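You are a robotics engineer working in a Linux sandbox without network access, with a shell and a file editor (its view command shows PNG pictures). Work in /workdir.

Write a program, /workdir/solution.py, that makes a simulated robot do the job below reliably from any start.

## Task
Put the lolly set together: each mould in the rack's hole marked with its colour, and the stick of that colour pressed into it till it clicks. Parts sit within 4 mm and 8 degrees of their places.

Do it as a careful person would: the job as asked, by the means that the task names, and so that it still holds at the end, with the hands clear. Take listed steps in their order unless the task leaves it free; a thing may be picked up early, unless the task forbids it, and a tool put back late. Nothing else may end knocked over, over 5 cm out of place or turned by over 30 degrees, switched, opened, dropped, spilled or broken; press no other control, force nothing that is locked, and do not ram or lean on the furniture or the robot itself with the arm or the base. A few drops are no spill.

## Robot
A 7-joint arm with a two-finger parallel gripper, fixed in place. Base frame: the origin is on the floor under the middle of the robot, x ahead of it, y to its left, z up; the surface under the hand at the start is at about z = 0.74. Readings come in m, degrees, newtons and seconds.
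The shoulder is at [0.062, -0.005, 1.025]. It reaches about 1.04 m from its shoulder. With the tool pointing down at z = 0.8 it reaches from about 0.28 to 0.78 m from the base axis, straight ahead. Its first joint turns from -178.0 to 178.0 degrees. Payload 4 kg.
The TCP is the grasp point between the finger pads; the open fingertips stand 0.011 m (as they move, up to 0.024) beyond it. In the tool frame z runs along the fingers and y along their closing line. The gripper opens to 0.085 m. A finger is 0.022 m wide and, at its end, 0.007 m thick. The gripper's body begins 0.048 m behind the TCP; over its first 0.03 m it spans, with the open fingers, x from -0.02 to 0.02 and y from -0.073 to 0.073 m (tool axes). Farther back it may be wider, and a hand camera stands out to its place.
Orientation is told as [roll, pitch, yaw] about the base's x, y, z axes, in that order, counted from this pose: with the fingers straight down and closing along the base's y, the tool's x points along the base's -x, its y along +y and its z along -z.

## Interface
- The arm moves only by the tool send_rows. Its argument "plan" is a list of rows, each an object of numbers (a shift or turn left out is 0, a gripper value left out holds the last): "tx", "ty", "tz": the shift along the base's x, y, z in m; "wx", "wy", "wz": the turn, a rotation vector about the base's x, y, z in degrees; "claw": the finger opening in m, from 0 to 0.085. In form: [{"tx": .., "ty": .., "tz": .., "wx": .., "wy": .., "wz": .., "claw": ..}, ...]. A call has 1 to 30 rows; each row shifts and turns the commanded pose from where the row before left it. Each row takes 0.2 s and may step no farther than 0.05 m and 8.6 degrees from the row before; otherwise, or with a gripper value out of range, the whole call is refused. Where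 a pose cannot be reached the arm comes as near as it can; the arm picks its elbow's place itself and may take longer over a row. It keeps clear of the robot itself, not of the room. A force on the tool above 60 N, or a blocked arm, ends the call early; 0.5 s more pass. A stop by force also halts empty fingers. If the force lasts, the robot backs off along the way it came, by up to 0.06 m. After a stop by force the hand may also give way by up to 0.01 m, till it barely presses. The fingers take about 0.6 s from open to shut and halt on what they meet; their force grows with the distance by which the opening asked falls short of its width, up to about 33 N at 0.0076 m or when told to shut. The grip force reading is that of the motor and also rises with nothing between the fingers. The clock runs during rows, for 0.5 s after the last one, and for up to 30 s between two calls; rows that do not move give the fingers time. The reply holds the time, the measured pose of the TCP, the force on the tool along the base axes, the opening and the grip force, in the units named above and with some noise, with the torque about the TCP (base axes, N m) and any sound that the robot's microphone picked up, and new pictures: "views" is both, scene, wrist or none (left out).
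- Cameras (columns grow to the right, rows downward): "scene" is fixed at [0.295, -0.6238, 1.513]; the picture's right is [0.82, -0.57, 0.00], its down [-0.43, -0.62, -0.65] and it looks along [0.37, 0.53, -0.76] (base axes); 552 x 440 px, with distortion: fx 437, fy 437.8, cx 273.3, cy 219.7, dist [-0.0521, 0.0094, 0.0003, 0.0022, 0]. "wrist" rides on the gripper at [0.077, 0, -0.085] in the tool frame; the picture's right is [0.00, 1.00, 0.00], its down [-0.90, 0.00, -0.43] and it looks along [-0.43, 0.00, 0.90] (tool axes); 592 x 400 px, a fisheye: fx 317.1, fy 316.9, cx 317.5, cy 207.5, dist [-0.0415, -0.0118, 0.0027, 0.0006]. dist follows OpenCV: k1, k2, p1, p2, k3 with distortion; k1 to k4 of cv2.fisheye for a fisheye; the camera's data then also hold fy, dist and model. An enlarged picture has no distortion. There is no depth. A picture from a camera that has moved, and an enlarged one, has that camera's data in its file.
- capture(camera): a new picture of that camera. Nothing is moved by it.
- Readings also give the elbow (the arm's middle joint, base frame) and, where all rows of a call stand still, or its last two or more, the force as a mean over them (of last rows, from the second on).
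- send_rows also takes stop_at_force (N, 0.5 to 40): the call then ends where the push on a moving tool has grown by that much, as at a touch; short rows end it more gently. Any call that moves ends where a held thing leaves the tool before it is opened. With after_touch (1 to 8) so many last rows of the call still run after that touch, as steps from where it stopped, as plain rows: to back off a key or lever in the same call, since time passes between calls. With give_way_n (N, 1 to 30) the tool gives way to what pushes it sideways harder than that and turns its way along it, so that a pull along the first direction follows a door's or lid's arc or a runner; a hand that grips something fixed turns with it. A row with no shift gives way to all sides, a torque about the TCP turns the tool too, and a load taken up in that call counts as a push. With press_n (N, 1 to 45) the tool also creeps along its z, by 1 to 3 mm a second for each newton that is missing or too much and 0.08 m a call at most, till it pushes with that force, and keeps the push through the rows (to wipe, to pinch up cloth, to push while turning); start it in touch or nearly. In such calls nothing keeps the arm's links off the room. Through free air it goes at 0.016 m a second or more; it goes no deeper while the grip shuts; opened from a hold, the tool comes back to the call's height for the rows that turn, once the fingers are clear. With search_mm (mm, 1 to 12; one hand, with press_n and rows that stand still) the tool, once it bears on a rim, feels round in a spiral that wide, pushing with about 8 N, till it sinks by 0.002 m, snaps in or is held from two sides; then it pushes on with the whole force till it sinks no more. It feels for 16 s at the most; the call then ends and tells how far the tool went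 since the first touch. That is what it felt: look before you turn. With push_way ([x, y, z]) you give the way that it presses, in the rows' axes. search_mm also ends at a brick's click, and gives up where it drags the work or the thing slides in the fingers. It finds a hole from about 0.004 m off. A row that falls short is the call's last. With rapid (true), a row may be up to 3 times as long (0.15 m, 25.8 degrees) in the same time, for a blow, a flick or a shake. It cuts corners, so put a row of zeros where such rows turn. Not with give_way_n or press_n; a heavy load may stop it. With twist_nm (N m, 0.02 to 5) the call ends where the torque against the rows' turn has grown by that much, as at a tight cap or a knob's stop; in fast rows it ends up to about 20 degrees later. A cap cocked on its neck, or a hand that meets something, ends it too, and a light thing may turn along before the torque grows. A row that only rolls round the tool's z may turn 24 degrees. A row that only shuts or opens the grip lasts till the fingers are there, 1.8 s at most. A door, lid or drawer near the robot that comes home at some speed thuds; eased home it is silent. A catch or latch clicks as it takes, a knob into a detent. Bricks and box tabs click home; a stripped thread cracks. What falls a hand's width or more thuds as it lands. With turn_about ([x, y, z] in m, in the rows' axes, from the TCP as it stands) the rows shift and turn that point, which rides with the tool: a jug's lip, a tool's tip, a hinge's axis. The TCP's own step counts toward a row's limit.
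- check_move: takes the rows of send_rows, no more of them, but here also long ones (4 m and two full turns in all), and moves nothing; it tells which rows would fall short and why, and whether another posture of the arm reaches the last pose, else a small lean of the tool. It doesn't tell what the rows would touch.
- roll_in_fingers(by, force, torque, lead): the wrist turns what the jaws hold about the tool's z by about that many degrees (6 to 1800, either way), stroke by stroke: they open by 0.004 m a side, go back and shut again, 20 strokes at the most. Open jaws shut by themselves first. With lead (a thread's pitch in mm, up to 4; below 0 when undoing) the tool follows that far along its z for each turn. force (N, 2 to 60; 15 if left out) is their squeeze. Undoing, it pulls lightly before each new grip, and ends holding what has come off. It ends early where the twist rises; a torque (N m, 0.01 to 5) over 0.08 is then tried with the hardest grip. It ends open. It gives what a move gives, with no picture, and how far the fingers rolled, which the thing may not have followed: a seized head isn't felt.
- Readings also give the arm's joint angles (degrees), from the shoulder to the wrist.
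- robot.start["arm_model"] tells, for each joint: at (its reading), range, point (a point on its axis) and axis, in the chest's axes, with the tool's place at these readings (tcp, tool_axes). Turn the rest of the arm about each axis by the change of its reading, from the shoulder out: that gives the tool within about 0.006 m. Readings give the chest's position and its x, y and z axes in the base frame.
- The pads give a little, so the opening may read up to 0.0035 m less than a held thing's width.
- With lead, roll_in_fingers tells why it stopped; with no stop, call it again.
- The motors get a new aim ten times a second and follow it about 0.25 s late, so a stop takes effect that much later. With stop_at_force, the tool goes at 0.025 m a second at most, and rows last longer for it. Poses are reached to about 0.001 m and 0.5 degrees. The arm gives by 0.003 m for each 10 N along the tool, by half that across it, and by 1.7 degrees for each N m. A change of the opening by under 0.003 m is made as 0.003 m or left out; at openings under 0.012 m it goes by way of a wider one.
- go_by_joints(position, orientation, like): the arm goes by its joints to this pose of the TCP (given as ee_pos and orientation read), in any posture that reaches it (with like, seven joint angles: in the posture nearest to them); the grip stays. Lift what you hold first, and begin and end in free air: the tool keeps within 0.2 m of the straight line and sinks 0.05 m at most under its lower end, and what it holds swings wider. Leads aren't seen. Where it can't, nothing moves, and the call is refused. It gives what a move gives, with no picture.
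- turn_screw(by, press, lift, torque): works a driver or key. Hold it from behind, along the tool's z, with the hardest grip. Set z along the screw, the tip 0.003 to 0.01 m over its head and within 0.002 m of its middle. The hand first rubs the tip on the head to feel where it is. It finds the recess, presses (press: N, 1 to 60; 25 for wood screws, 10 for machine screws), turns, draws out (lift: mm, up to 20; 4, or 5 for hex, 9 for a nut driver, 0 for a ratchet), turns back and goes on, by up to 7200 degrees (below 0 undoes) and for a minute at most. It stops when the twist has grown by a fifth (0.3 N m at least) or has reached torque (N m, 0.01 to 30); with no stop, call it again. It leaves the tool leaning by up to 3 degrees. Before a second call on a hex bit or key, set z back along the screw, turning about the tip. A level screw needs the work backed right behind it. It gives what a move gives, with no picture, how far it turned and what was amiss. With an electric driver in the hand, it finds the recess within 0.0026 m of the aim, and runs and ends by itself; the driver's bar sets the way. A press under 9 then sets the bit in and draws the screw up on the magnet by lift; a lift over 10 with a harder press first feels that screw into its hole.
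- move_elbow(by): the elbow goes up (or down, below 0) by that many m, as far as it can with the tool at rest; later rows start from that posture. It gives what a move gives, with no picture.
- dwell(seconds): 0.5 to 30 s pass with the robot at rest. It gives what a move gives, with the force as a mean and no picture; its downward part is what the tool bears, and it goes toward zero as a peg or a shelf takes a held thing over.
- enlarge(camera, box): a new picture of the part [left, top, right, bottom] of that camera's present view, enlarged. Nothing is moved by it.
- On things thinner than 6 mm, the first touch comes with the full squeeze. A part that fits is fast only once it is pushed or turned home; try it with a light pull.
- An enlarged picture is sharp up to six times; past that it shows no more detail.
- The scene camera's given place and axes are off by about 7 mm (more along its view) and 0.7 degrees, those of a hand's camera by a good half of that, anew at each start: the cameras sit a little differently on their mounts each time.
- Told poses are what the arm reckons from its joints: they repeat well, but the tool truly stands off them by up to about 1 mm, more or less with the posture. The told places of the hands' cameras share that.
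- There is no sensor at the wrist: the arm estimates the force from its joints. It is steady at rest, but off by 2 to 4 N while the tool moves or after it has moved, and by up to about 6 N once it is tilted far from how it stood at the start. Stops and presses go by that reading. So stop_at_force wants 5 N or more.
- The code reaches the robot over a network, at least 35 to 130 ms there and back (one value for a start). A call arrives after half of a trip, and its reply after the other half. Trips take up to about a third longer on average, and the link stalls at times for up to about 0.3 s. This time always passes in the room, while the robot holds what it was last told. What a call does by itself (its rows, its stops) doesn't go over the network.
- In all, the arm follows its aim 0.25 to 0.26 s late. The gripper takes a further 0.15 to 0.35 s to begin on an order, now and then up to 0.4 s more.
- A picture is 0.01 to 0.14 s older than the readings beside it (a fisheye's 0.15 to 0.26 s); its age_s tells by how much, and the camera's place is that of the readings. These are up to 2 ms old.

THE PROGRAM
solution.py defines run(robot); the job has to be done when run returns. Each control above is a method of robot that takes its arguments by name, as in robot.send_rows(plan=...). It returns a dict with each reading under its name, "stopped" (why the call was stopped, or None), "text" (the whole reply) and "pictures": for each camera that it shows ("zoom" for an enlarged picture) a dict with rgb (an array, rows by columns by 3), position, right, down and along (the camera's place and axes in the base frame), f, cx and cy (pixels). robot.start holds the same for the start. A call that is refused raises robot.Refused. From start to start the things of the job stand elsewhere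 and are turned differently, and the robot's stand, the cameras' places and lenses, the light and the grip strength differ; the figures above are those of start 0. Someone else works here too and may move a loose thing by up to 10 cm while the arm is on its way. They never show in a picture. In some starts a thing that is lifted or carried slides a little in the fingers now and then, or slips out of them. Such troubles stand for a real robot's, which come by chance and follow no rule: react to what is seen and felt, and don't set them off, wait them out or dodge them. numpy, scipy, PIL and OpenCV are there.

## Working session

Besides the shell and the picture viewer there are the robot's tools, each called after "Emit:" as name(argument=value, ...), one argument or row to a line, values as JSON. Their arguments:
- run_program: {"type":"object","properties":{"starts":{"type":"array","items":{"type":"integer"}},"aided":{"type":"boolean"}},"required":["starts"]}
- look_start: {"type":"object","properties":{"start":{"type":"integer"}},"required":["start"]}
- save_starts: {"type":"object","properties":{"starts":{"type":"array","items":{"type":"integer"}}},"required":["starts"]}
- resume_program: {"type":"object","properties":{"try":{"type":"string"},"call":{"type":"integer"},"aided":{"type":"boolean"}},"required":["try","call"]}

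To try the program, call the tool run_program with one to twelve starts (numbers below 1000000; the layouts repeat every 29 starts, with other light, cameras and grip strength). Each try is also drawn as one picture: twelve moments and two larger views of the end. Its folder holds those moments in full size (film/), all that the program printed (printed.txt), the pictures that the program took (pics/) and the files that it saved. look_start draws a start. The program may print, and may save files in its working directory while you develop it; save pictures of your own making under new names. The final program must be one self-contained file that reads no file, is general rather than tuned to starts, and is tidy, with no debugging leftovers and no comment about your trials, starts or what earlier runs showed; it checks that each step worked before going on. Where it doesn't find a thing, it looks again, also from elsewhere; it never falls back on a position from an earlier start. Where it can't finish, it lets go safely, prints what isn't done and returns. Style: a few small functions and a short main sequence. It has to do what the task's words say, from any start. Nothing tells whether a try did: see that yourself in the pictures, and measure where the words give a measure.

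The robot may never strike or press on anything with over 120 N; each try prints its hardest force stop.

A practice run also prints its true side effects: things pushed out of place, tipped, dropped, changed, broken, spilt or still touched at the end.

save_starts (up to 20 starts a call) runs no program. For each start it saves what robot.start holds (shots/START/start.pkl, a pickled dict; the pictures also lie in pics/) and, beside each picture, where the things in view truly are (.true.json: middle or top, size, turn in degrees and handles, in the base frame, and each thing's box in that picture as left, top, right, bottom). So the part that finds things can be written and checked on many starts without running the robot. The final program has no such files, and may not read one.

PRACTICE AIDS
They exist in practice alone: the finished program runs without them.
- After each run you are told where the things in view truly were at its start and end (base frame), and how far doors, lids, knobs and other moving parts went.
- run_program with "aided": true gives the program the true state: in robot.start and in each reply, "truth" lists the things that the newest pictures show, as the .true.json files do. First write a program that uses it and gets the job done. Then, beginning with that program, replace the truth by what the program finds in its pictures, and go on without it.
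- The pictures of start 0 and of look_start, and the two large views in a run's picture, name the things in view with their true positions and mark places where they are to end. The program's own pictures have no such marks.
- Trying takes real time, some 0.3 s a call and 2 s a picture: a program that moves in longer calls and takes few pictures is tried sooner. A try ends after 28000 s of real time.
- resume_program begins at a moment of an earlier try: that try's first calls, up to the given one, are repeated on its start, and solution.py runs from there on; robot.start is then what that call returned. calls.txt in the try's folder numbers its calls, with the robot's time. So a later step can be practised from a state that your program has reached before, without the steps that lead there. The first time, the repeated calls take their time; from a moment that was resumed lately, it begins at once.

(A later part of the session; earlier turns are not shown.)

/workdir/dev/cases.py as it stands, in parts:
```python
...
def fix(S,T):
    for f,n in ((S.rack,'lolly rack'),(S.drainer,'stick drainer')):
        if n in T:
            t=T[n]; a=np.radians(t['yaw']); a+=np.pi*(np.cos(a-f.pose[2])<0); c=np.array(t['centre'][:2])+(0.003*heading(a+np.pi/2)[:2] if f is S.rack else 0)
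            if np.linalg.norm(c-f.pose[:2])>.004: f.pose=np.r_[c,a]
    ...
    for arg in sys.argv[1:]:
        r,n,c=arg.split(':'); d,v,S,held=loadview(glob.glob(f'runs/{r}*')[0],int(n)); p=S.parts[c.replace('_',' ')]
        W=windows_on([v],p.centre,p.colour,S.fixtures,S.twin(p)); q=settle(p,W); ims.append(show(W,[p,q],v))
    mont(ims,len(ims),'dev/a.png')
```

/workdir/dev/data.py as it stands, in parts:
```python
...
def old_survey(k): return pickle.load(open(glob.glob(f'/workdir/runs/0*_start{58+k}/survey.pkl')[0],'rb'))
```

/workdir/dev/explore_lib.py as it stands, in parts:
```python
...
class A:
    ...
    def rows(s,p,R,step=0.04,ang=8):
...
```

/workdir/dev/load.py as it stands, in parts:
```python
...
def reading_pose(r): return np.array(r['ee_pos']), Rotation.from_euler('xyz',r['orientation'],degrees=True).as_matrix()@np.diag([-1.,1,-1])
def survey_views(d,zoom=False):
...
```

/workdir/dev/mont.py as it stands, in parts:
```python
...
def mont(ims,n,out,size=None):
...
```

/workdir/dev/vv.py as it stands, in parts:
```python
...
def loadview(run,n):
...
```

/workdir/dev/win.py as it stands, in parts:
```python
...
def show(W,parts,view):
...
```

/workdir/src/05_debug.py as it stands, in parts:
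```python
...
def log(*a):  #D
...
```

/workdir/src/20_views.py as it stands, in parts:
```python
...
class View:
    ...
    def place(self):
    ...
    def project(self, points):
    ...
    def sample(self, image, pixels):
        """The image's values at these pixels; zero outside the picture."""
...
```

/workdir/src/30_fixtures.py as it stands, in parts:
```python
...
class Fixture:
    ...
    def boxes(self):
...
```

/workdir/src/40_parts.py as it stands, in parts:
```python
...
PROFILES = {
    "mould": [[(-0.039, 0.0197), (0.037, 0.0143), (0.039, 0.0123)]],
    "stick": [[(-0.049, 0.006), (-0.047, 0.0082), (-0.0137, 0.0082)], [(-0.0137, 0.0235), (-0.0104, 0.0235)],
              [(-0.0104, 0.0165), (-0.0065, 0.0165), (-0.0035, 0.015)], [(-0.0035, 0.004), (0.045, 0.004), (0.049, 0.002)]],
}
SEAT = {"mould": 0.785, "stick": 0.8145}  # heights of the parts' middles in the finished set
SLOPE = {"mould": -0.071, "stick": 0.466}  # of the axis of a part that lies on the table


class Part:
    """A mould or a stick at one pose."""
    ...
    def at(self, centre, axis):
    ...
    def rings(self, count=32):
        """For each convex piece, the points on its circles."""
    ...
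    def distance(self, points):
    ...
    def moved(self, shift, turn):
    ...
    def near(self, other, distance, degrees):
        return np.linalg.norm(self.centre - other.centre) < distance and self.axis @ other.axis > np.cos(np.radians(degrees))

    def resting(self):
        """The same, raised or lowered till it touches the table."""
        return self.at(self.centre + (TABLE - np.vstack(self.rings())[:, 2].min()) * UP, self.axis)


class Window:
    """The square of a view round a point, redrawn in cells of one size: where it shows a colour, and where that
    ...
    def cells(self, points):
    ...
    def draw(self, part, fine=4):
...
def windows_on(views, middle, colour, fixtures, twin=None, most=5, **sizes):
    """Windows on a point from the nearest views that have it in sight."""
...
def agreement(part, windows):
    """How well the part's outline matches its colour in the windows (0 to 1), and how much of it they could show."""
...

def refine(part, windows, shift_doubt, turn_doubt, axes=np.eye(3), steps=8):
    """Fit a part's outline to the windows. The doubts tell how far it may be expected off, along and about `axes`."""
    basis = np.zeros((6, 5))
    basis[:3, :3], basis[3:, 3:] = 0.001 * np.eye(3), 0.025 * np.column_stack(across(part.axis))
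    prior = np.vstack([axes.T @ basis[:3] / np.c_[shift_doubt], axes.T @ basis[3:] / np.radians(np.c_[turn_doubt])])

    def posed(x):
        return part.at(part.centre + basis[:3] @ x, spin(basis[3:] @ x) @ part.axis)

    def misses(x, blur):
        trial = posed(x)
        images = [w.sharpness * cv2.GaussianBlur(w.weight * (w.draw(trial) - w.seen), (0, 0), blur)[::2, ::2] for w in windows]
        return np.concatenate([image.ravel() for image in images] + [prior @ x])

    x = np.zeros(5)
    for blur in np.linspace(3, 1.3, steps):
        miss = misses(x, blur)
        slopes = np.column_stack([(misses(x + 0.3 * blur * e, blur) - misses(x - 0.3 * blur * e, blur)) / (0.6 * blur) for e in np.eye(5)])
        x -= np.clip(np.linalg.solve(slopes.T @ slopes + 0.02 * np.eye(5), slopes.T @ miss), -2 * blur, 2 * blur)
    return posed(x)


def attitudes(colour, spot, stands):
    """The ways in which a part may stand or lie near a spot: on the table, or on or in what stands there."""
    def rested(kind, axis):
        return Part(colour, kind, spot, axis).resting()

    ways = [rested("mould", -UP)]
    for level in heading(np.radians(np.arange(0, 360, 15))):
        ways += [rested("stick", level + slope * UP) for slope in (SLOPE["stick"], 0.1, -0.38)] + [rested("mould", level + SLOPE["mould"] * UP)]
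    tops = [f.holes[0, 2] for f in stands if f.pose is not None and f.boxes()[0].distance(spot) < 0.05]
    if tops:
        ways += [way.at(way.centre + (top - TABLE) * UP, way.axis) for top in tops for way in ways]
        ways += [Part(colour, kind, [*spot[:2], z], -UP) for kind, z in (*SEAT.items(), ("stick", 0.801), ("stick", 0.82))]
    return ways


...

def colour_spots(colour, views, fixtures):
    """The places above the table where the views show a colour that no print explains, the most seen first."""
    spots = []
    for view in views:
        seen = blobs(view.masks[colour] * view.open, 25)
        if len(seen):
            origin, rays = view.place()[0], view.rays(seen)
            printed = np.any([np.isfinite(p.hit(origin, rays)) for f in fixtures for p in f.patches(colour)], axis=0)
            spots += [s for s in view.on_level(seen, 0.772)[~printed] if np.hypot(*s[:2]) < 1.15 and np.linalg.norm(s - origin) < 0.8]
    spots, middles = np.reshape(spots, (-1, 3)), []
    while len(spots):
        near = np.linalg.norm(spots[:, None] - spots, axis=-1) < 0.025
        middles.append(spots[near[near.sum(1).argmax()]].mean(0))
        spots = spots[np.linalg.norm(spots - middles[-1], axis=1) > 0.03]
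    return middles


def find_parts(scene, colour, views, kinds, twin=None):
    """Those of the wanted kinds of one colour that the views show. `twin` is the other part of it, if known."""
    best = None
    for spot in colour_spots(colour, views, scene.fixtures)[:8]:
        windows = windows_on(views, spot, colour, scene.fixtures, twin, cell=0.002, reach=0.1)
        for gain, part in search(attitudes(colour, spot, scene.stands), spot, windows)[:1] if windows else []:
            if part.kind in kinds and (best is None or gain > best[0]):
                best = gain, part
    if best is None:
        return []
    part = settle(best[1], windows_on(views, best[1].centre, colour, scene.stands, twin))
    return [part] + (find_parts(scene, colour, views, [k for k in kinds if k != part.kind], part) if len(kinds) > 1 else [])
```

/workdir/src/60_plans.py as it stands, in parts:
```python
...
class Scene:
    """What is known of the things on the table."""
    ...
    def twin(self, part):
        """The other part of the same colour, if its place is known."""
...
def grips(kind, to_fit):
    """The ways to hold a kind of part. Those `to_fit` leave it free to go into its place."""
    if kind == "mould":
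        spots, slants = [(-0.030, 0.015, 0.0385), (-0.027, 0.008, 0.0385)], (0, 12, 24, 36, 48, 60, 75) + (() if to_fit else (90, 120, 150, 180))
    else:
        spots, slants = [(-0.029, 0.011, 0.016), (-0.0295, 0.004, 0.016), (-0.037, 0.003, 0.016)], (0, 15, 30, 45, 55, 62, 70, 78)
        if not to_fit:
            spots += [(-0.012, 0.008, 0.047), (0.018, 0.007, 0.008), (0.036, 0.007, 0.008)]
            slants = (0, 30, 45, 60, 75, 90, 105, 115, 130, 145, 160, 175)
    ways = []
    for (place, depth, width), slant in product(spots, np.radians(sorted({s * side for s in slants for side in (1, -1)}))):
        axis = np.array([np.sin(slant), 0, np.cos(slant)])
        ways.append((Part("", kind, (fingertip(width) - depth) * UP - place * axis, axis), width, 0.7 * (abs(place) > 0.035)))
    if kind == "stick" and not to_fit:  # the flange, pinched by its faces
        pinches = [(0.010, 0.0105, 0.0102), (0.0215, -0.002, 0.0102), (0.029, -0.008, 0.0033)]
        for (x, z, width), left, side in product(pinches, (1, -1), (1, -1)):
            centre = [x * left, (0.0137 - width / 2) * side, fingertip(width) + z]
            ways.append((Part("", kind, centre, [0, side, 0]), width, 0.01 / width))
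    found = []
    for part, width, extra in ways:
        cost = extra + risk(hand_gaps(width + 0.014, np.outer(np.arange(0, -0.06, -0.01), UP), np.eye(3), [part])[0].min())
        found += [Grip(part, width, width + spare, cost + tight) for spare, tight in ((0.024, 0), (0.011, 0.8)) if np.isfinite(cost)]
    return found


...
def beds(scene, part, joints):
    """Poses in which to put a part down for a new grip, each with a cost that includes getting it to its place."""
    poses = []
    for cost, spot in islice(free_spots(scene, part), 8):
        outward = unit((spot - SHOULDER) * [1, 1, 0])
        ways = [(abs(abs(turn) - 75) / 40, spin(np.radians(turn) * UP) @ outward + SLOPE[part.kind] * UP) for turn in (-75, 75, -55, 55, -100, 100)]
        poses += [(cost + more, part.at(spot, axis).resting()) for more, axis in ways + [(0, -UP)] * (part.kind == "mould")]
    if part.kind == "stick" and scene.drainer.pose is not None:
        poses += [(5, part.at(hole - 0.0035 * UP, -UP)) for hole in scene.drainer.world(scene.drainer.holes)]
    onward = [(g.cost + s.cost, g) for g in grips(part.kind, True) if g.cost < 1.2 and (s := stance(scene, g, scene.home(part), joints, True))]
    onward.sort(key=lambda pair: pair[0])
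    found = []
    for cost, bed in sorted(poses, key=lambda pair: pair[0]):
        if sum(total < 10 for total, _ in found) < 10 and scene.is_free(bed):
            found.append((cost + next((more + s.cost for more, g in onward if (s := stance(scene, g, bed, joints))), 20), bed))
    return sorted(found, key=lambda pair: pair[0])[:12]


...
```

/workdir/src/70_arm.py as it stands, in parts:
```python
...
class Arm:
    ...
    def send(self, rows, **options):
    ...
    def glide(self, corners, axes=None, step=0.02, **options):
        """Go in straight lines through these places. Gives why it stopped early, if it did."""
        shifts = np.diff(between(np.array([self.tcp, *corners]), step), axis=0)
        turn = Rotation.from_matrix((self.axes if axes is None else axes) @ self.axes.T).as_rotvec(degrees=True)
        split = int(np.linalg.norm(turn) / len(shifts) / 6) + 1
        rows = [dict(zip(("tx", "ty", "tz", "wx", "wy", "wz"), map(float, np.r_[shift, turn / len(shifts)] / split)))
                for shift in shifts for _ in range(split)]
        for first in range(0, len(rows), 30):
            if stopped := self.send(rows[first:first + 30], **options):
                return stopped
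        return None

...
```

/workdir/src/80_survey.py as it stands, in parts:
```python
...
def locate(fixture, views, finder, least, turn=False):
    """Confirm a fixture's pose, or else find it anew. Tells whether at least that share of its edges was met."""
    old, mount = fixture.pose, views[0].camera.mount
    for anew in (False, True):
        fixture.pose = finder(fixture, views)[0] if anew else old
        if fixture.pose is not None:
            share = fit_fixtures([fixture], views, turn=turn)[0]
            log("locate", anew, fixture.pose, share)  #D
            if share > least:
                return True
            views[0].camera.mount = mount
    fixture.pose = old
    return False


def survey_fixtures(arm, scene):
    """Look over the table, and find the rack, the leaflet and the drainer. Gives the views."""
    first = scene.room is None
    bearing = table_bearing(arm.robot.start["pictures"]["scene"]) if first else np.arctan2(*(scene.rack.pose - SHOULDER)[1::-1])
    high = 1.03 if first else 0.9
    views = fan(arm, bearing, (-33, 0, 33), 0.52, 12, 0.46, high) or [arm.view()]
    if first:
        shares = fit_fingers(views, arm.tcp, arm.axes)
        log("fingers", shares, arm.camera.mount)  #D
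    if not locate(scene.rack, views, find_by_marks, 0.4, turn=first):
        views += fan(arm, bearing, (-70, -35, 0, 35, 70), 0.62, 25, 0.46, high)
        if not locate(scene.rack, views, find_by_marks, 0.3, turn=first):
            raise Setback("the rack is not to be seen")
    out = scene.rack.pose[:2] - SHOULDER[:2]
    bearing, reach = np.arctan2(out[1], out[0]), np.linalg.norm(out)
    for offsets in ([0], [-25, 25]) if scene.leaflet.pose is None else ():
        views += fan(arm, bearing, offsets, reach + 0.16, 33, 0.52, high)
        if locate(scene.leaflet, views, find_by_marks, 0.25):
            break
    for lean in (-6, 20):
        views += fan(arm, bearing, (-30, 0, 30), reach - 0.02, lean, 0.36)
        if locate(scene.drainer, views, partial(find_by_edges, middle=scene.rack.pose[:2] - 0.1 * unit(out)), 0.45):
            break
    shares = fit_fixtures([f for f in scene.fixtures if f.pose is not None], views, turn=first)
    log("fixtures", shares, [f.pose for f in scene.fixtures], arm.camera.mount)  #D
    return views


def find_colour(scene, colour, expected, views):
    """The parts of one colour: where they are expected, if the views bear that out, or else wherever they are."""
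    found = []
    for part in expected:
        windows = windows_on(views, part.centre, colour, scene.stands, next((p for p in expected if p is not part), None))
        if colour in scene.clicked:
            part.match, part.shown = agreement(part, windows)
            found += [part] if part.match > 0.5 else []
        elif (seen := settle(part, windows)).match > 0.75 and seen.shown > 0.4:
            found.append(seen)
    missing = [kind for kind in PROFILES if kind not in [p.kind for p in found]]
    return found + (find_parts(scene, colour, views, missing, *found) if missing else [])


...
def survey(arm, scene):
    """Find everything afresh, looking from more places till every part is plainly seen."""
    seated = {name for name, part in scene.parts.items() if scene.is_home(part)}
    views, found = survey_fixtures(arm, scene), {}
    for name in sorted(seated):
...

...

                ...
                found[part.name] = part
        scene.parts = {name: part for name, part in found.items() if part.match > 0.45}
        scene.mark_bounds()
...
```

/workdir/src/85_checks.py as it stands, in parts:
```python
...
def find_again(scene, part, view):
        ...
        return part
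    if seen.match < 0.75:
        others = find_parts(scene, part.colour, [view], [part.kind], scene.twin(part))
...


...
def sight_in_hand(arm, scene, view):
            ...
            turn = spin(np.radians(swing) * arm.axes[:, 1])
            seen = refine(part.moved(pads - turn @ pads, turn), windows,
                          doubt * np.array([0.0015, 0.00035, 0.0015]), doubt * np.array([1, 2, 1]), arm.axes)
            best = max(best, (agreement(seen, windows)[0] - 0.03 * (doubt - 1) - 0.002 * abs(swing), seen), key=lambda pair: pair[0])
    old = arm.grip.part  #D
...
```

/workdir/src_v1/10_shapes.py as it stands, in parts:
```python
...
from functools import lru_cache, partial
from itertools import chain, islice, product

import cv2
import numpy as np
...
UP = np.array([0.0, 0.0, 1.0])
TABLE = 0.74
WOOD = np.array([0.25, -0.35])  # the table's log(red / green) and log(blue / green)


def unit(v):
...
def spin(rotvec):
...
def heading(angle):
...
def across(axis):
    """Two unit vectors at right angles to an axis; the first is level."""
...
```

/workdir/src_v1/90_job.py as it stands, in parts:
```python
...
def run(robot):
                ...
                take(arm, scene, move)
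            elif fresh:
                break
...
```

```bash
cd /workdir && cp -r src src_v2 && python3 - <<'E'
p='src/40_parts.py'; s=open(p).read()
s=s.replace('''SLOPE = {"mould": -0.071, "stick": 0.466}  # of the axis of a part that lies on the table
''','''SLOPES = {"mould": (-0.071, -1e6, 1e6), "stick": (0.466, -0.38)}  # of the axis of a part at rest; it is laid down at the first
''')
s=s.replace('''    def resting(self):
        """The same, raised or lowered till it touches the table."""
        return self.at(self.centre + (TABLE - np.vstack(self.rings())[:, 2].min()) * UP, self.axis)
''','''    def laid(self, spot, level, slope):
        """The same on the table at a spot, its axis rising by this slope in a level direction."""
        part = self.at(spot, level + slope * UP)
        return self.at(part.centre + (TABLE - np.vstack(part.rings())[:, 2].min()) * UP, part.axis)
''')
a=s.index("def refine("); b=s.index("    def posed(x)")
s=s[:a]+'''def refine(part, windows, shifts, turns, steps=8):
    """Fit a part's outline to the windows. The shifts (m) and turns (degrees) tell how it may be expected to be off."""
    doubts = np.vstack([np.c_[shifts, 0 * shifts] / 0.001, np.c_[0 * turns, turns] / 1.5])
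    basis = (unit(doubts) * np.repeat([0.001, np.radians(1.5)], 3)).T
    prior, free = np.diag(1 / np.linalg.norm(doubts, axis=1)), np.eye(len(doubts))

'''+s[b:]
s=s.replace("x = np.zeros(5)","x = np.zeros(len(free))").replace("for e in np.eye(5)])","for e in free])").replace("0.02 * np.eye(5)","0.02 * free")
a=s.index("def attitudes("); b=s.index("def colour_spots(")
s=s[:a]+'''def attitudes(part, stands):
    """Groups of like poses in which a part may stand or lie near its place: on the table, or on or in a stand."""
    levels = heading(np.radians(np.arange(0, 360, 15)))
    slopes = SLOPES[part.kind] + (0.1,) * (part.kind == "stick")
    groups = [[part.laid(part.centre, level, slope) for level in (levels if abs(slope) < 1 else levels[:1])] for slope in slopes]
    tops = [f.holes[0, 2] for f in stands if f.pose is not None and f.boxes()[0].distance(part.centre) < 0.05]
    groups += [[p.at(p.centre + (top - TABLE) * UP, p.axis) for p in group] for top in tops for group in groups]
    heights = [SEAT[part.kind]] + [0.801, 0.82] * (part.kind == "stick")
    return groups + [[part.at([*part.centre[:2], z], -UP) for z in heights]] * bool(tops)


def search(groups, spot, windows):
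    """For each group, the pose near a spot that explains most of the colour in the windows, with that gain."""
    line = np.arange(-0.04, 0.0401, 0.002)
    shifts = np.stack([*np.meshgrid(line, line), np.zeros((len(line),) * 2)], -1)
    gains = [np.pad(w.weight * (2 * w.seen - 1), 24) for w in windows]
    moves = [(w.cells(spot + shifts) - w.half + 24).astype(np.float32) for w in windows]

    def best_place(part):
        gain = sum(cv2.remap(cv2.matchTemplate(g, w.draw(part, 2), cv2.TM_CCORR), m, None, cv2.INTER_LINEAR)
                   for w, g, m in zip(windows, gains, moves))
        return gain.max(), part.at(part.centre + shifts.reshape(-1, 3)[gain.argmax()], part.axis)

    return [max(map(best_place, group), key=first) for group in groups]


def settle(part, windows):
    """Refine a part that is at rest. It is taken to rest freely on the table unless another pose matches clearly better."""
    side, tilt = across(part.axis)[0], 1.5 if part.kind == "mould" else 6.0
    slides, swing = 0.02 * np.eye(3)[:2], 30 * UP[None]
    rests = [p for slope in SLOPES[part.kind] if part.near(p := part.laid(part.centre, np.cross(side, UP), slope), 0.004, 20)]
    level = refine((rests or [part])[0], windows, slides, swing)
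    free = refine(level, windows, np.vstack([slides, 0.0015 * UP]), np.vstack([swing, tilt * side, tilt * np.cross(side, UP)]))
    for fit in (level, free):
        fit.match, fit.shown = agreement(fit, windows)
    return level if rests and level.match > free.match - 0.05 else free


'''+s[b:]
a=s.index("def find_parts(")
s=s[:a]+'''def find_parts(scene, colour, views, kinds, twin=None):
    """Those of the wanted kinds of one colour that the views show. `twin` is the other part of it, if known."""
    guesses = []
    for spot in colour_spots(colour, views, scene.fixtures)[:8]:
        if windows := windows_on(views, spot, colour, scene.fixtures, twin, cell=0.002, reach=0.1):
            here = search([g for kind in PROFILES for g in attitudes(Part(colour, kind, spot, UP), scene.stands)], spot, windows)
            guesses += [guess for guess in here if guess[1].kind == max(here, key=first)[1].kind in kinds]
    most, best = max(guesses, key=first, default=(0, None))
    if most <= 0:
        return []
    windows = windows_on(views, best.centre, colour, scene.stands, twin)
    rivals = [p for gain, p in sorted(guesses, key=first, reverse=True) if gain > 0.75 * most and p.kind == best.kind and p.near(best, 0.03, 180)]
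    part = max((settle(p, windows) for p in rivals[:3]), key=lambda p: p.match - 0.05 * (p.axis[2] > 0.9))
    return [part] + (find_parts(scene, colour, views, [k for k in kinds if k != part.kind], part) if len(kinds) > 1 else [])
'''
s=s.replace("self.axis @ other.axis > np.cos(np.radians(degrees))","self.axis @ other.axis >= np.cos(np.radians(degrees))")
open(p,'w').write(s)

p='src/10_shapes.py'; s=open(p).read()
s=s.replace("from itertools import chain, islice, product\n","from itertools import chain, islice, product\nfrom operator import itemgetter\n")
s=s.replace('''log(blue / green)
''','''log(blue / green)
first = itemgetter(0)
''',1)
open(p,'w').write(s)

p='src/60_plans.py'; s=open(p).read()
s=s.replace('''        ways = [(abs(abs(turn) - 75) / 40, spin(np.radians(turn) * UP) @ outward + SLOPE[part.kind] * UP) for turn in (-75, 75, -55, 55, -100, 100)]
        poses += [(cost + more, part.at(spot, axis).resting()) for more, axis in ways + [(0, -UP)] * (part.kind == "mould")]
''','''        poses += [(cost + abs(abs(turn) - 75) / 40, part.laid(spot, spin(np.radians(turn) * UP) @ outward, SLOPES[part.kind][0]))
                  for turn in (-75, 75, -55, 55, -100, 100)]
        poses += [(cost, part.laid(spot, 0, -1))] * (part.kind == "mould")
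''')
s=s.replace('''        spots, slants = [(-0.030, 0.015, 0.0385), (-0.027, 0.008, 0.0385)], (0, 12, 24, 36, 48, 60, 75) + (() if to_fit else (90, 120, 150, 180))
''','''        spots, slants = [(-0.030, 0.015, 0.0385), (-0.027, 0.008, 0.0385)], (0, 12, 24, 36, 48, 60, 75)
        if not to_fit:
            spots += [(0.026, 0.012, 0.031)]
            slants += (90, 120, 135, 150, 180)
''')
import re
s=re.sub(r"key=lambda (\w+): \1\[0\]","key=first",s)
open(p,'w').write(s)

p='src/85_checks.py'; s=open(p).read()
s=s.replace('''            seen = refine(part.moved(pads - turn @ pads, turn), windows,
                          doubt * np.array([0.0015, 0.00035, 0.0015]), doubt * np.array([1, 2, 1]), arm.axes)''','''            shifts, turns = (doubt * (arm.axes * sizes).T for sizes in ([0.0015, 0.00035, 0.0015], [1, 2, 1]))
            seen = refine(part.moved(pads - turn @ pads, turn), windows, shifts, turns)''')
s=s.replace("key=lambda pair: pair[0]","key=first").replace("if seen.match < 0.75:","if seen.match < 0.85:")
open(p,'w').write(s)

p='src/80_survey.py'; s=open(p).read()
s=s.replace("first = scene.room is None","fresh = scene.room is None").replace("if first else","if fresh else").replace("if first:","if fresh:").replace("turn=first","turn=fresh")
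open(p,'w').write(s)
p='src/70_arm.py'; s=open(p).read()
s=s.replace('''        for first in range(0, len(rows), 30):
            if stopped := self.send(rows[first:first + 30], **options):''','''        for done in range(0, len(rows), 30):
            if stopped := self.send(rows[done:done + 30], **options):''')
open(p,'w').write(s)
E
grep -n "SLOPE\b\|resting()\|\bfirst\b" src/*.py | cut -c1-150; export OMP_NUM_THREADS=1; time python3 dev/t16.py 016
```

```text
src/10_shapes.py:17:first = itemgetter(0)
src/10_shapes.py:33:    """Two unit vectors at right angles to an axis; the first is level."""
src/10_shapes.py:44:    """Points and tangents round a circle in the plane of the first two axes."""
src/40_parts.py:9:SLOPES = {"mould": (-0.071, -1e6, 1e6), "stick": (0.466, -0.38)}  # of the axis of a part at rest; it is laid down at the first
src/40_parts.py:148:    return [max(map(best_place, group), key=first) for group in groups]
src/40_parts.py:164:    """The places above the table where the views show a colour that no print explains, the most seen first."""
src/40_parts.py:186:            guesses += [guess for guess in here if guess[1].kind == max(here, key=first)[1].kind in kinds]
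src/40_parts.py:187:    most, best = max(guesses, key=first, default=(0, None))
src/40_parts.py:191:    rivals = [p for gain, p in sorted(guesses, key=first, reverse=True) if gain > 0.75 * most and p.kind == best.kind and p.near(b
src/60_plans.py:124:    """Ways to lift a part, each as a cost and corners: straight up, or first drawn out from under something."""
src/60_plans.py:163:    for bound, cost, tcp, tool, empty in sorted(options, key=first)[:6]:
src/60_plans.py:193:    return sorted(found, key=first)[:12]
src/60_plans.py:259:    onward.sort(key=first)
src/60_plans.py:261:    for cost, bed in sorted(poses, key=first):
src/60_plans.py:264:    return sorted(found, key=first)[:12]
src/85_checks.py:82:            best = max(best, (agreement(seen, windows)[0] - 0.03 * (doubt - 1) - 0.002 * abs(swing), seen), key=first)
145 v23 yellow stick e[-0. -2.  2.] tilt 122/96 z0.765 m0.86 prior1 ray-0.91
150 v27 pink stick e[ 4.  3. -1.] tilt 122/115 z0.767 m0.89 prior11 ray-0.75
151 v43 yellow stick e[-0.  1. -4.] tilt 117/115 z0.767 m0.95 prior4 ray-0.96
153 v34 green stick e[-3. -0.  0.] tilt 124/115 z0.767 m0.92 prior14 ray-0.76
155 v39 pink stick e[ 6. -1.  1.] tilt 121/115 z0.767 m0.91 prior29 ray-0.73
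158 v29 green stick e[ 6.  1. -0.] tilt 125/115 z0.767 m0.88 prior25 ray-0.77
158 v40 orange stick e[-3. -4. -1.] tilt 124/115 z0.767 m0.86 prior12 ray-0.77
158 v49 orange stick e[  3. -22.  -7.] tilt 69/115 z0.767 m0.68 prior9 ray-0.49
158 v50 orange stick e[ 1.  1. -8.] tilt 116/115 z0.767 m0.93 prior16 ray-0.96
158 v53 yellow stick e[-2. -4. -1.] tilt 134/115 z0.767 m0.85 prior11 ray-0.88
158 v65 orange stick e[-0.  0. -7.] tilt 117/115 z0.767 m0.94 prior8 ray-1.00
266 [ 1.09  2.07  3.85 23.08] cpu 0.1668755945406462
[(('stick', 115, 0.767), 107), (('mould', 0, 0.779), 62), (('mould', 0, 0.785), 60), (('stick', 115, 0.766), 30), (('mould', 86, 0.758), 3), (('stick', 0, 0.801), 2), (('stick', 96, 0.765), 1), (('stick', 7, 0.8), 1)]
real	0m40.783s
user	1m12.460s
sys	0m4.431s
```

```bash
cd /workdir && cat dev/win.py | head -20; cat > dev/t17.py <<'E'
from cases import *
from win import show
ims=[]
for arg in sys.argv[1:]:
    r,n,c=arg.split(':'); d,v,S,held=loadview(glob.glob(f'runs/{r}*')[0],int(n)); p=S.parts[c.replace('_',' ')]
    W=windows_on([v],p.centre,p.colour,S.stands,S.twin(p)); q=settle(p,W)
    l=p
    for i in range(3):
        l=refine(l,W,0.02*np.eye(3)[:2],30*UP[None]); print(arg,l.centre*1e3,l.axis,agreement(l,W))
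    print('  free',q.centre*1e3,q.axis,q.match,[t for t in d['truth'] if t['name']==c.replace('_',' lolly ')])
    ims.append(show(W,[l,q],v))
mont(ims,len(ims),'dev/a.png')
E
python3 dev/t17.py 016_start150:27:pink_stick 016_start158:53:yellow_stick 016_start158:40:orange_stick 016_start145:23:yellow_stick
```

```text
"""win.py RUN n n.. : in-hand window, nominal (red) and fit (green)"""
from vv import *
def show(W,parts,view):
    w=W[0]; steps=np.arange(-w.half,w.half+1)*w.cell; mid=w.origin+w.range*w.axes[:,2]
    grid=mid+np.stack(np.meshgrid(steps,steps),-1)@w.axes[:,:2].T; rgb=view.sample(view.rgb,view.project(grid))[...,::-1]
    m=np.dstack([w.seen*255*w.weight+(1-w.weight)*x for x in (160,60,60)]); out=[]
    for im in (rgb,m):
        im=cv2.resize(np.clip(im,0,255).astype(np.uint8),None,fx=3,fy=3,interpolation=cv2.INTER_LINEAR)
        for p,c in zip(parts,((0,0,255),(0,255,0))):
            cs,_=cv2.findContours((cv2.resize(w.draw(p),None,fx=3,fy=3)>.5).astype(np.uint8),cv2.RETR_LIST,cv2.CHAIN_APPROX_NONE); cv2.drawContours(im,cs,-1,c,1)
        out.append(im)
    return np.vstack(out)
class A: pass
def fake(d,S):
    a=A(); a.tcp,a.axes,a.width=d['tcp'],d['axes'],d['width']; a.grip=Grip(Part(*d['held']),0,0,0) if d['held'] else None; a.held=lambda:a.grip and a.grip.part.moved(a.tcp,a.axes); return a
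if __name__=='__main__':
    ims=[]
    for arg in sys.argv[1:]:
        r,n=arg.split(':'); d,v,S,held=loadview(glob.glob(f'runs/{r}*')[0],int(n)); a=fake(d,S); sight_in_hand(a,S,v)
        W=windows_on([v],held.centre,held.colour,S.fixtures,S.twin(held)); ims.append(show(W,[held,a.held()],v)); print(agreement(held,W),agreement(a.held(),W))
016_start150:27:pink_stick [413.6  -98.46 767.28] [ 0.16 -0.89  0.42] (np.float32(0.83851534), np.float32(1.0))
016_start150:27:pink_stick [413.69 -98.36 767.28] [ 0.17 -0.89  0.42] (np.float32(0.8394169), np.float32(1.0))
016_start150:27:pink_stick [413.85 -98.36 767.28] [ 0.18 -0.89  0.42] (np.float32(0.8382411), np.float32(1.0))
  free [412.73 -96.2  766.41] [ 0.12 -0.84  0.53] 0.88979906 [{'name': 'pink lolly stick', 'centre': [0.409, -0.099, 0.767], 'size': [0.047, 0.047, 0.098], 'yaw': 130.0, 'tilt': 115, 'foot_top_z': [0.717, 0.817]}]
016_start158:53:yellow_stick [506.64 160.74 767.28] [-0.22  0.88  0.42] (np.float32(0.72343135), np.float32(0.99786526))
016_start158:53:yellow_stick [507.23 160.58 767.28] [-0.18  0.89  0.42] (np.float32(0.72424865), np.float32(0.9967013))
016_start158:53:yellow_stick [508.95 160.44 767.28] [-0.09  0.9   0.42] (np.float32(0.722168), np.float32(0.9903574))
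  free [508.99 155.99 766.14] [-0.06  0.72  0.69] 0.8521552 [{'name': 'yellow lolly stick', 'centre': [0.511, 0.16, 0.767], 'size': [0.047, 0.047, 0.098], 'yaw': -80.0, 'tilt': 115, 'foot_top_z': [0.722, 0.812]}]
016_start158:40:orange_stick [427.13 242.35 767.28] [-0.48  0.77  0.42] (np.float32(0.8055528), np.float32(0.99954605))
016_start158:40:orange_stick [426.98 242.18 767.28] [-0.49  0.76  0.42] (np.float32(0.80536735), np.float32(0.9995392))
016_start158:40:orange_stick [426.73 242.09 767.28] [-0.51  0.75  0.42] (np.float32(0.80525106), np.float32(0.9996585))
  free [428.07 239.7  766.29] [-0.47  0.69  0.56] 0.8633289 [{'name': 'orange lolly stick', 'centre': [0.431, 0.244, 0.767], 'size': [0.047, 0.047, 0.098], 'yaw': -149.0, 'tilt': 115, 'foot_top_z': [0.716, 0.818]}]
016_start145:23:yellow_stick [ 614.73 -342.65  764.89] [ 0.14 -0.98  0.11] (np.float32(0.9201756), np.float32(0.940655))
016_start145:23:yellow_stick [ 614.73 -342.67  764.89] [ 0.14 -0.98  0.11] (np.float32(0.9200741), np.float32(0.9409671))
016_start145:23:yellow_stick [ 614.73 -342.66  764.89] [ 0.14 -0.98  0.11] (np.float32(0.920226), np.float32(0.94088775))
  free [ 614.71 -343.22  766.58] [ 0.14 -0.83  0.54] 0.8605171 [{'name': 'yellow lolly stick', 'centre': [0.615, -0.341, 0.765], 'size': [0.047, 0.047, 0.098], 'yaw': 107.0, 'tilt': 96, 'foot_top_z': [0.736, 0.794]}]
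```

View /workdir/dev/a.png

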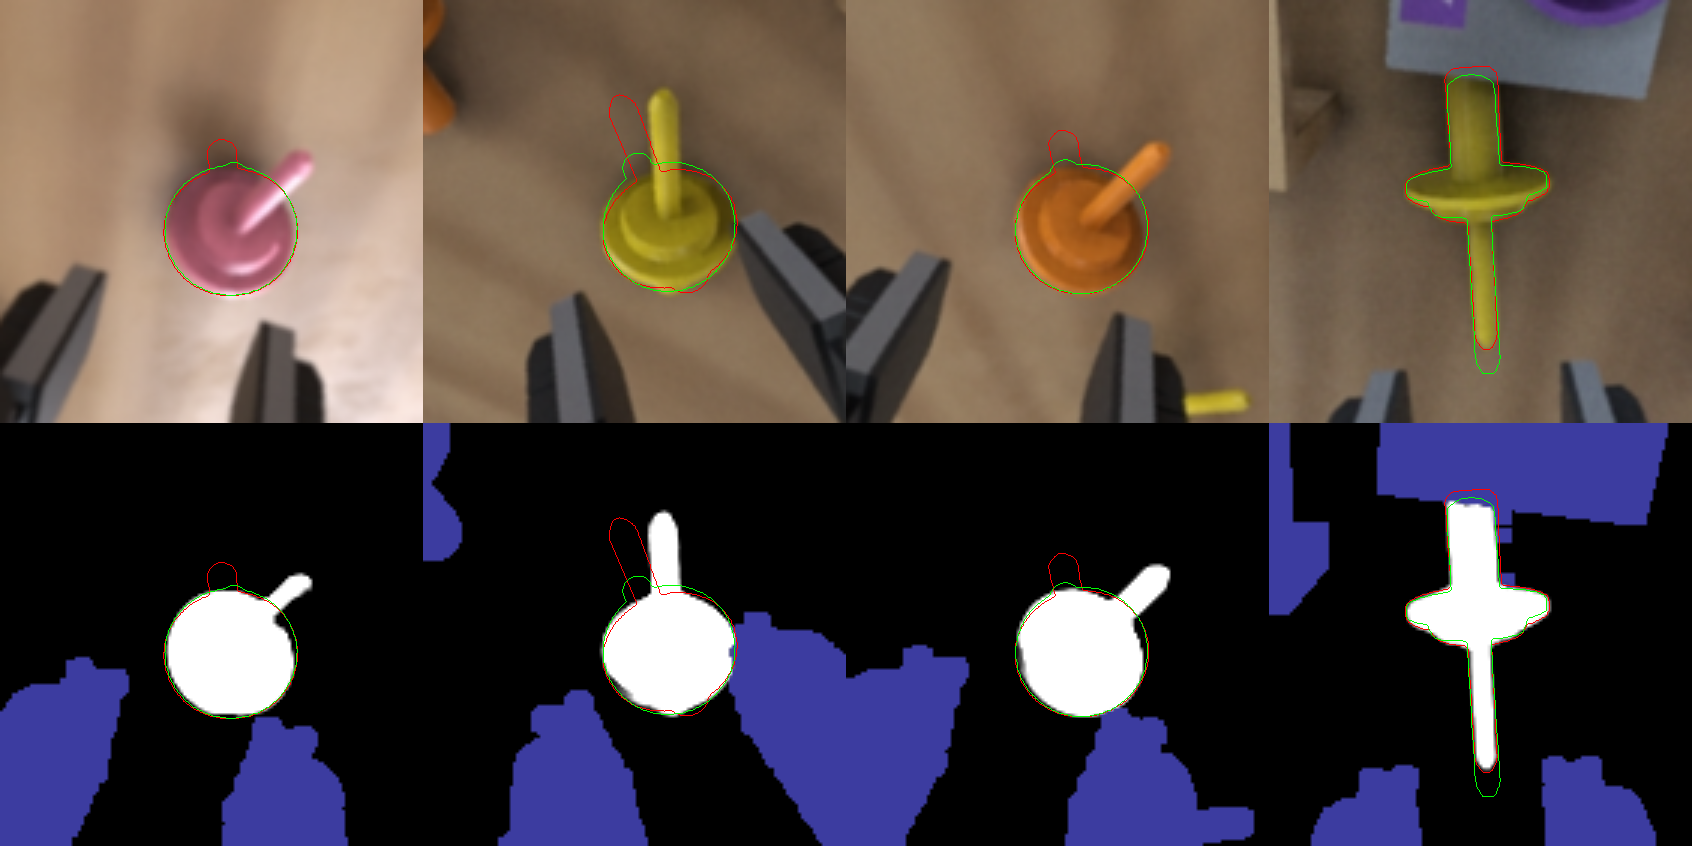

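```bash
cd /workdir && python3 - <<'E'
p='src/40_parts.py'; s=open(p).read()
a=s.index("    level = refine((rests or"); b=s.index("def colour_spots(")
s=s[:a]+'''    free = refine(part, windows, np.vstack([slides, 0.0015 * UP]), np.vstack([swing, tilt * side, tilt * np.cross(side, UP)]))
    fits = [free] + [refine(rest, windows, slides, swing) for rest in rests]
    for fit in fits:
        match, fit.shown = agreement(fit, windows)
        fit.match = match - 0.035 * (fit is free and bool(rests))
    return max(fits, key=lambda fit: fit.match)


'''+s[b:]
open(p,'w').write(s)
p='src/85_checks.py'; s=open(p).read()
s=s.replace("if seen.match < 0.85:",'if seen.match < (0.9 if part.kind == "stick" else 0.75):')
open(p,'w').write(s)
E
export OMP_NUM_THREADS=1; time python3 dev/t16.py 016; cat dev/t3.py; cat dev/data.py
```

```text
151 v42 yellow stick e[ 1.  1. -4.] tilt 114/115 z0.767 m0.00 prior3 ray-0.41
151 v43 yellow stick e[-0.  1. -4.] tilt 117/115 z0.767 m0.95 prior4 ray-0.96
158 v49 orange stick e[-3. 13. -8.] tilt 110/115 z0.767 m0.81 prior9 ray-0.49
158 v50 orange stick e[ 1.  1. -8.] tilt 116/115 z0.767 m0.93 prior16 ray-0.96
158 v65 orange stick e[-0.  0. -7.] tilt 117/115 z0.767 m0.94 prior8 ray-1.00
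165 v31 yellow stick e[ 1.  3. -1.] tilt 122/115 z0.767 m0.75 prior16 ray-0.72
266 [ 1.07  1.92  2.74 15.4 ] cpu 0.29045393233908745
[(('stick', 115, 0.767), 107), (('mould', 0, 0.779), 62), (('mould', 0, 0.785), 60), (('stick', 115, 0.766), 30), (('mould', 86, 0.758), 3), (('stick', 0, 0.801), 2), (('stick', 96, 0.765), 1), (('stick', 7, 0.8), 1)]
from load import *
import os
def fixtures(k,zoom=False):
    d=old_survey(k); T=d['truth']; cam,V=survey_views(d,True); rack,dr,lf=make_rack(),make_drainer(),make_leaflet()
    W=[v for v in V if v.fisheye]; f=f'/tmp/fx{k}.pkl'
    if os.path.exists(f): rack.pose,dr.pose,cam.mount=pickle.load(open(f,'rb'))
    else:
        rack.pose,s1=find_by_marks(rack,W); fit_fixtures([rack],W,cam)
        dr.pose,s2=find_by_edges(dr,W,rack.pose[:2]*0.85); fit_fixtures([rack,dr],V,cam,(0.008,0.004,0.002,0.001))
        pickle.dump((rack.pose,dr.pose,cam.mount),open(f,'wb'))
    t=T['leaflet']; lf.pose=np.r_[t['centre'][:2],np.radians(t['yaw'])]
    if heading(lf.pose[2]+np.pi/2)[:2]@lf.pose[:2]<0: lf.pose[2]+=np.pi
    return d,cam,V if zoom else W,[rack,dr,lf]
def one(k):
    d,cam,V,F=fixtures(k); T=d['truth']; t0=time.time(); out=[]; E=[]; P=[]
    for c in COLOURS:
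        ps=find_parts(c,V,F,['mould','stick'])
        if len(ps)<2: out.append(f'MISSING {c}')
        for p in ps:
            t=T.get(f'{c} lolly {p.kind}'); P.append((c,p.kind,p.centre,p.axis))
            if t is None: out.append(f'notruth {p.name} {p.centre}'); continue
            e=(p.centre-t['centre'])*1e3; ti=np.degrees(np.arccos(-p.axis[2]))-t['tilt']; E.append(np.r_[e,ti,p.match,p.kind=='stick'])
            if np.abs(e).max()>2.5 or abs(ti)>4 or p.match[0]<0.7: out.append(f'{p.name} {e.round(1)} {ti:.0f} ({t["tilt"]}) {np.round(p.match,2)}')
    pickle.dump(([f.pose for f in F],P,T),open(f'/workdir/dev/layouts/{k}.pkl','wb'))
    return f'{k} {time.time()-t0:.0f}s '+'; '.join(out),E
if __name__=='__main__':
    from multiprocessing import Pool
    cv2.setNumThreads(1); A=[]
    for l,E in Pool(2).imap(one,[int(a) for a in sys.argv[1:]] or range(29)): print(l); A+=E
    A=np.array(A)
    for s in (0,1): B=A[A[:,-1]==s]; print(np.median(B,0),np.median(np.abs(B-np.median(B,0)),0)*1.48)
import glob,pickle,numpy as np
def old_survey(k): return pickle.load(open(glob.glob(f'/workdir/runs/0*_start{58+k}/survey.pkl')[0],'rb'))
real	1m0.792s
user	1m51.028s
sys	0m5.935s
```

```bash
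cd /workdir && python3 - <<'E'
p='src/40_parts.py'; s=open(p).read()
s=s.replace('''    rests = [p for slope in SLOPES[part.kind] if part.near(p := part.laid(part.centre, np.cross(side, UP), slope), 0.004, 20)]
''','''    rests = [part.laid(part.centre, np.cross(side, UP), slope) for slope in SLOPES[part.kind]]
    rests = [rest for rest in rests if rest.near(part, 0.012, 20) and rest.centre[2] > part.centre[2] - 0.004]
''')
open(p,'w').write(s)

p='src/80_survey.py'; s=open(p).read()
s=s.replace('''    """Confirm a fixture's pose, or else find it anew. Tells whether at least that share of its edges was met."""''','''    """Confirm a fixture's pose, or else find it anew with at least that share of its edges met. Tells whether it did."""''')
s=s.replace("if share > least:","if share > (least if anew else 0.7 * least):")
s=s.replace('''            found += [part] if part.match > 0.5 else []''','''            found += [part] if part.match > 0.35 else []''')
s=s.replace('''        scene.parts = {name: part for name, part in found.items() if part.match > 0.45}''','''        scene.parts = {name: part for name, part in found.items() if part.match > 0.45 or part in expected}''')
open(p,'w').write(s)
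E
cat > dev/t18.py <<'E'
"""find all parts in the 29 recorded surveys"""
from load import *
import load as L
def one(k):
    d=old_survey(k); T=d['truth']; cam,V=survey_views(d); S=Scene(); L.log=lambda *x:None; out=[]; t0=time.time()
    class A: pass
    a=A(); a.robot=A(); a.robot.start=d['start']; a.camera=cam; a.tcp,a.axes=reading_pose(d['views'][2]['reading']); it=iter(V); n=[0]
    def look(*x,**k): n[0]+=1; return list(islice(it,1))
    a.look=look; survey(a,S)
    for p in S.parts.values():
        t=T.get(p.name.replace(' ',' lolly '))
        if t is None: out.append(f'notruth {p.name}'); continue
        e=(p.centre-t['centre'])*1e3; ti=np.degrees(np.arccos(-p.axis[2]))-t['tilt']
        if np.abs(e).max()>3 or abs(ti)>4 or p.match<0.75: out.append(f'{p.name} {e.round(0)} {ti:.0f} ({t["tilt"]}) m{p.match:.2f}')
    return f"{k} n{len(S.parts)} looks {n[0]} {time.time()-t0:.0f}s "+'; '.join(out)
if __name__=='__main__':
    from multiprocessing import Pool
    cv2.setNumThreads(1)
    for l in Pool(2).imap(one,[int(a) for a in sys.argv[1:]] or range(29)): print(l,flush=True)
E
export OMP_NUM_THREADS=1; timeout 575 python3 dev/t18.py 2>&1 | cut -c1-260
```

```text
0 n10 looks 7 41s 
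1 n10 looks 7 47s 
2 n10 looks 22 35s yellow stick [0. 0. 0.] -0 (115) m0.68
3 n10 looks 9 35s 
4 n10 looks 7 31s 
5 n10 looks 7 46s orange stick [-2.  3.  0.] -0 (115) m0.88; pink stick [-3.  1. -2.] 1 (115) m0.89; purple mould [-3.  0.  0.] 0 (0) m0.92
6 n10 looks 9 57s 
7 n10 looks 9 40s 
8 n10 looks 26 46s orange stick [ 1. -1.  0.] -0 (115) m0.64; pink stick [-14.  11. -30.] 48 (0) m0.52
9 n10 looks 7 48s 
10 n10 looks 9 48s 
11 n10 looks 7 51s 
12 n10 looks 9 37s 
13 n10 looks 7 58s 
14 n10 looks 7 35s 
15 n10 looks 7 55s 
16 n10 looks 9 28s 
17 n10 looks 12 41s 
18 n10 looks 12 51s 
19 n10 looks 7 34s 
20 n10 looks 7 61s 
21 n10 looks 7 28s 
22 n10 looks 9 35s 
23 n10 looks 7 44s 
24 n10 looks 9 39s 
```

```bash
cd /workdir && export OMP_NUM_THREADS=1; cat > dev/t19.py <<'E'
from load import *
from win import show
import load as L
ims=[]
for arg in sys.argv[1:]:
    k,name=arg.split(':'); k=int(k); name=name.replace('_',' ')
    d=old_survey(k); T=d['truth']; cam,V=survey_views(d); S=Scene()
    L.log=lambda *x: print(k,*x) if x[0]=='locate' or x[0]=='found' and x[1].split()[0]==name.split()[0] else None
    class A: pass
    a=A(); a.robot=A(); a.robot.start=d['start']; a.camera=cam; a.tcp,a.axes=reading_pose(d['views'][2]['reading']); it=iter(V)
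    a.look=lambda *x,**k:list(islice(it,1)); survey(a,S); print(len(V),T[name.replace(' ',' lolly ')], T['stick drainer'])
    p=S.parts[name]; c=np.array(T[name.replace(' ',' lolly ')]['centre']); row=[]
    for v in sorted(V,key=lambda v:-v.sample(v.open,v.project(c[None]))[0]/np.linalg.norm(v.place()[0]-c))[:4]:
        row.append(show([Window(v,c,p.colour,S.stands)],[p],v))
    ims.append(np.hstack(row))
cv2.imwrite('dev/a.png',cv2.resize(np.vstack(ims),None,fx=.6,fy=.6,interpolation=cv2.INTER_AREA))
E
(python3 dev/t18.py 25 26 27 28 &  python3 dev/t19.py 2:yellow_stick 8:pink_stick; wait) 2>&1 | cut -c1-330
```

```text
25 n10 looks 7 60s 
26 n10 looks 9 95s 
27 n10 looks 22 86s 
28 n10 looks 7 62s 
2 locate True [ 0.64 -0.14  4.73] 0.7426246185147508
2 locate True [ 0.92 -0.12  4.65] 0.5555555555555556
2 locate True [ 0.54 -0.14  1.59] 0.8706326723323891
2 found yellow mould [ 0.64 -0.41  0.78] [ 0.  0. -1.] (np.float32(0.9406284), np.float32(3.9192233))
2 found yellow stick [ 0.47 -0.42  0.77] [-0.01  0.91  0.42] (np.float32(0.7076287), np.float32(4.674809))
2 found yellow mould [ 0.64 -0.41  0.78] [ 0.  0. -1.] (np.float32(0.9442438), np.float32(4.7919755))
2 found yellow stick [ 0.47 -0.42  0.77] [-0.01  0.91  0.42] (np.float32(0.67808425), np.float32(5.0))
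8 {'name': 'yellow lolly stick', 'centre': [0.474, -0.422, 0.767], 'size': [0.047, 0.047, 0.098], 'yaw': -42.0, 'tilt': 115, 'foot_top_z': [0.718, 0.816]} {'name': 'stick drainer', 'centre': [0.537, -0.143, 0.772], 'size': [0.37, 0.06, 0.064], 'yaw': -89.0, 'tilt': 0, 'foot_top_z': [0.74, 0.804]}
8 locate True [0.72 0.07 1.66] 0.5852090032154341
8 locate True [0.91 0.15 4.69] 0.5299145299145299
8 locate True [0.59 0.08 1.57] 0.3707093821510298
8 locate True [0.59 0.08 1.57] 0.34012219959266804
8 found pink mould [0.57 0.35 0.78] [ 0. -0. -1.] (np.float32(0.93236315), np.float32(4.9849005))
8 found pink stick [0.57 0.09 0.77] [-0.42  0.61 -0.67] (np.float32(0.52449507), np.float32(5.0))
8 {'name': 'pink lolly stick', 'centre': [0.586, 0.079, 0.801], 'size': [0.047, 0.047, 0.098], 'yaw': -90.0, 'tilt': 0, 'foot_top_z': [0.752, 0.85]} {'name': 'stick drainer', 'centre': [0.586, 0.079, 0.772], 'size': [0.37, 0.06, 0.064], 'yaw': -90.0, 'tilt': 0, 'foot_top_z': [0.74, 0.804]}
```

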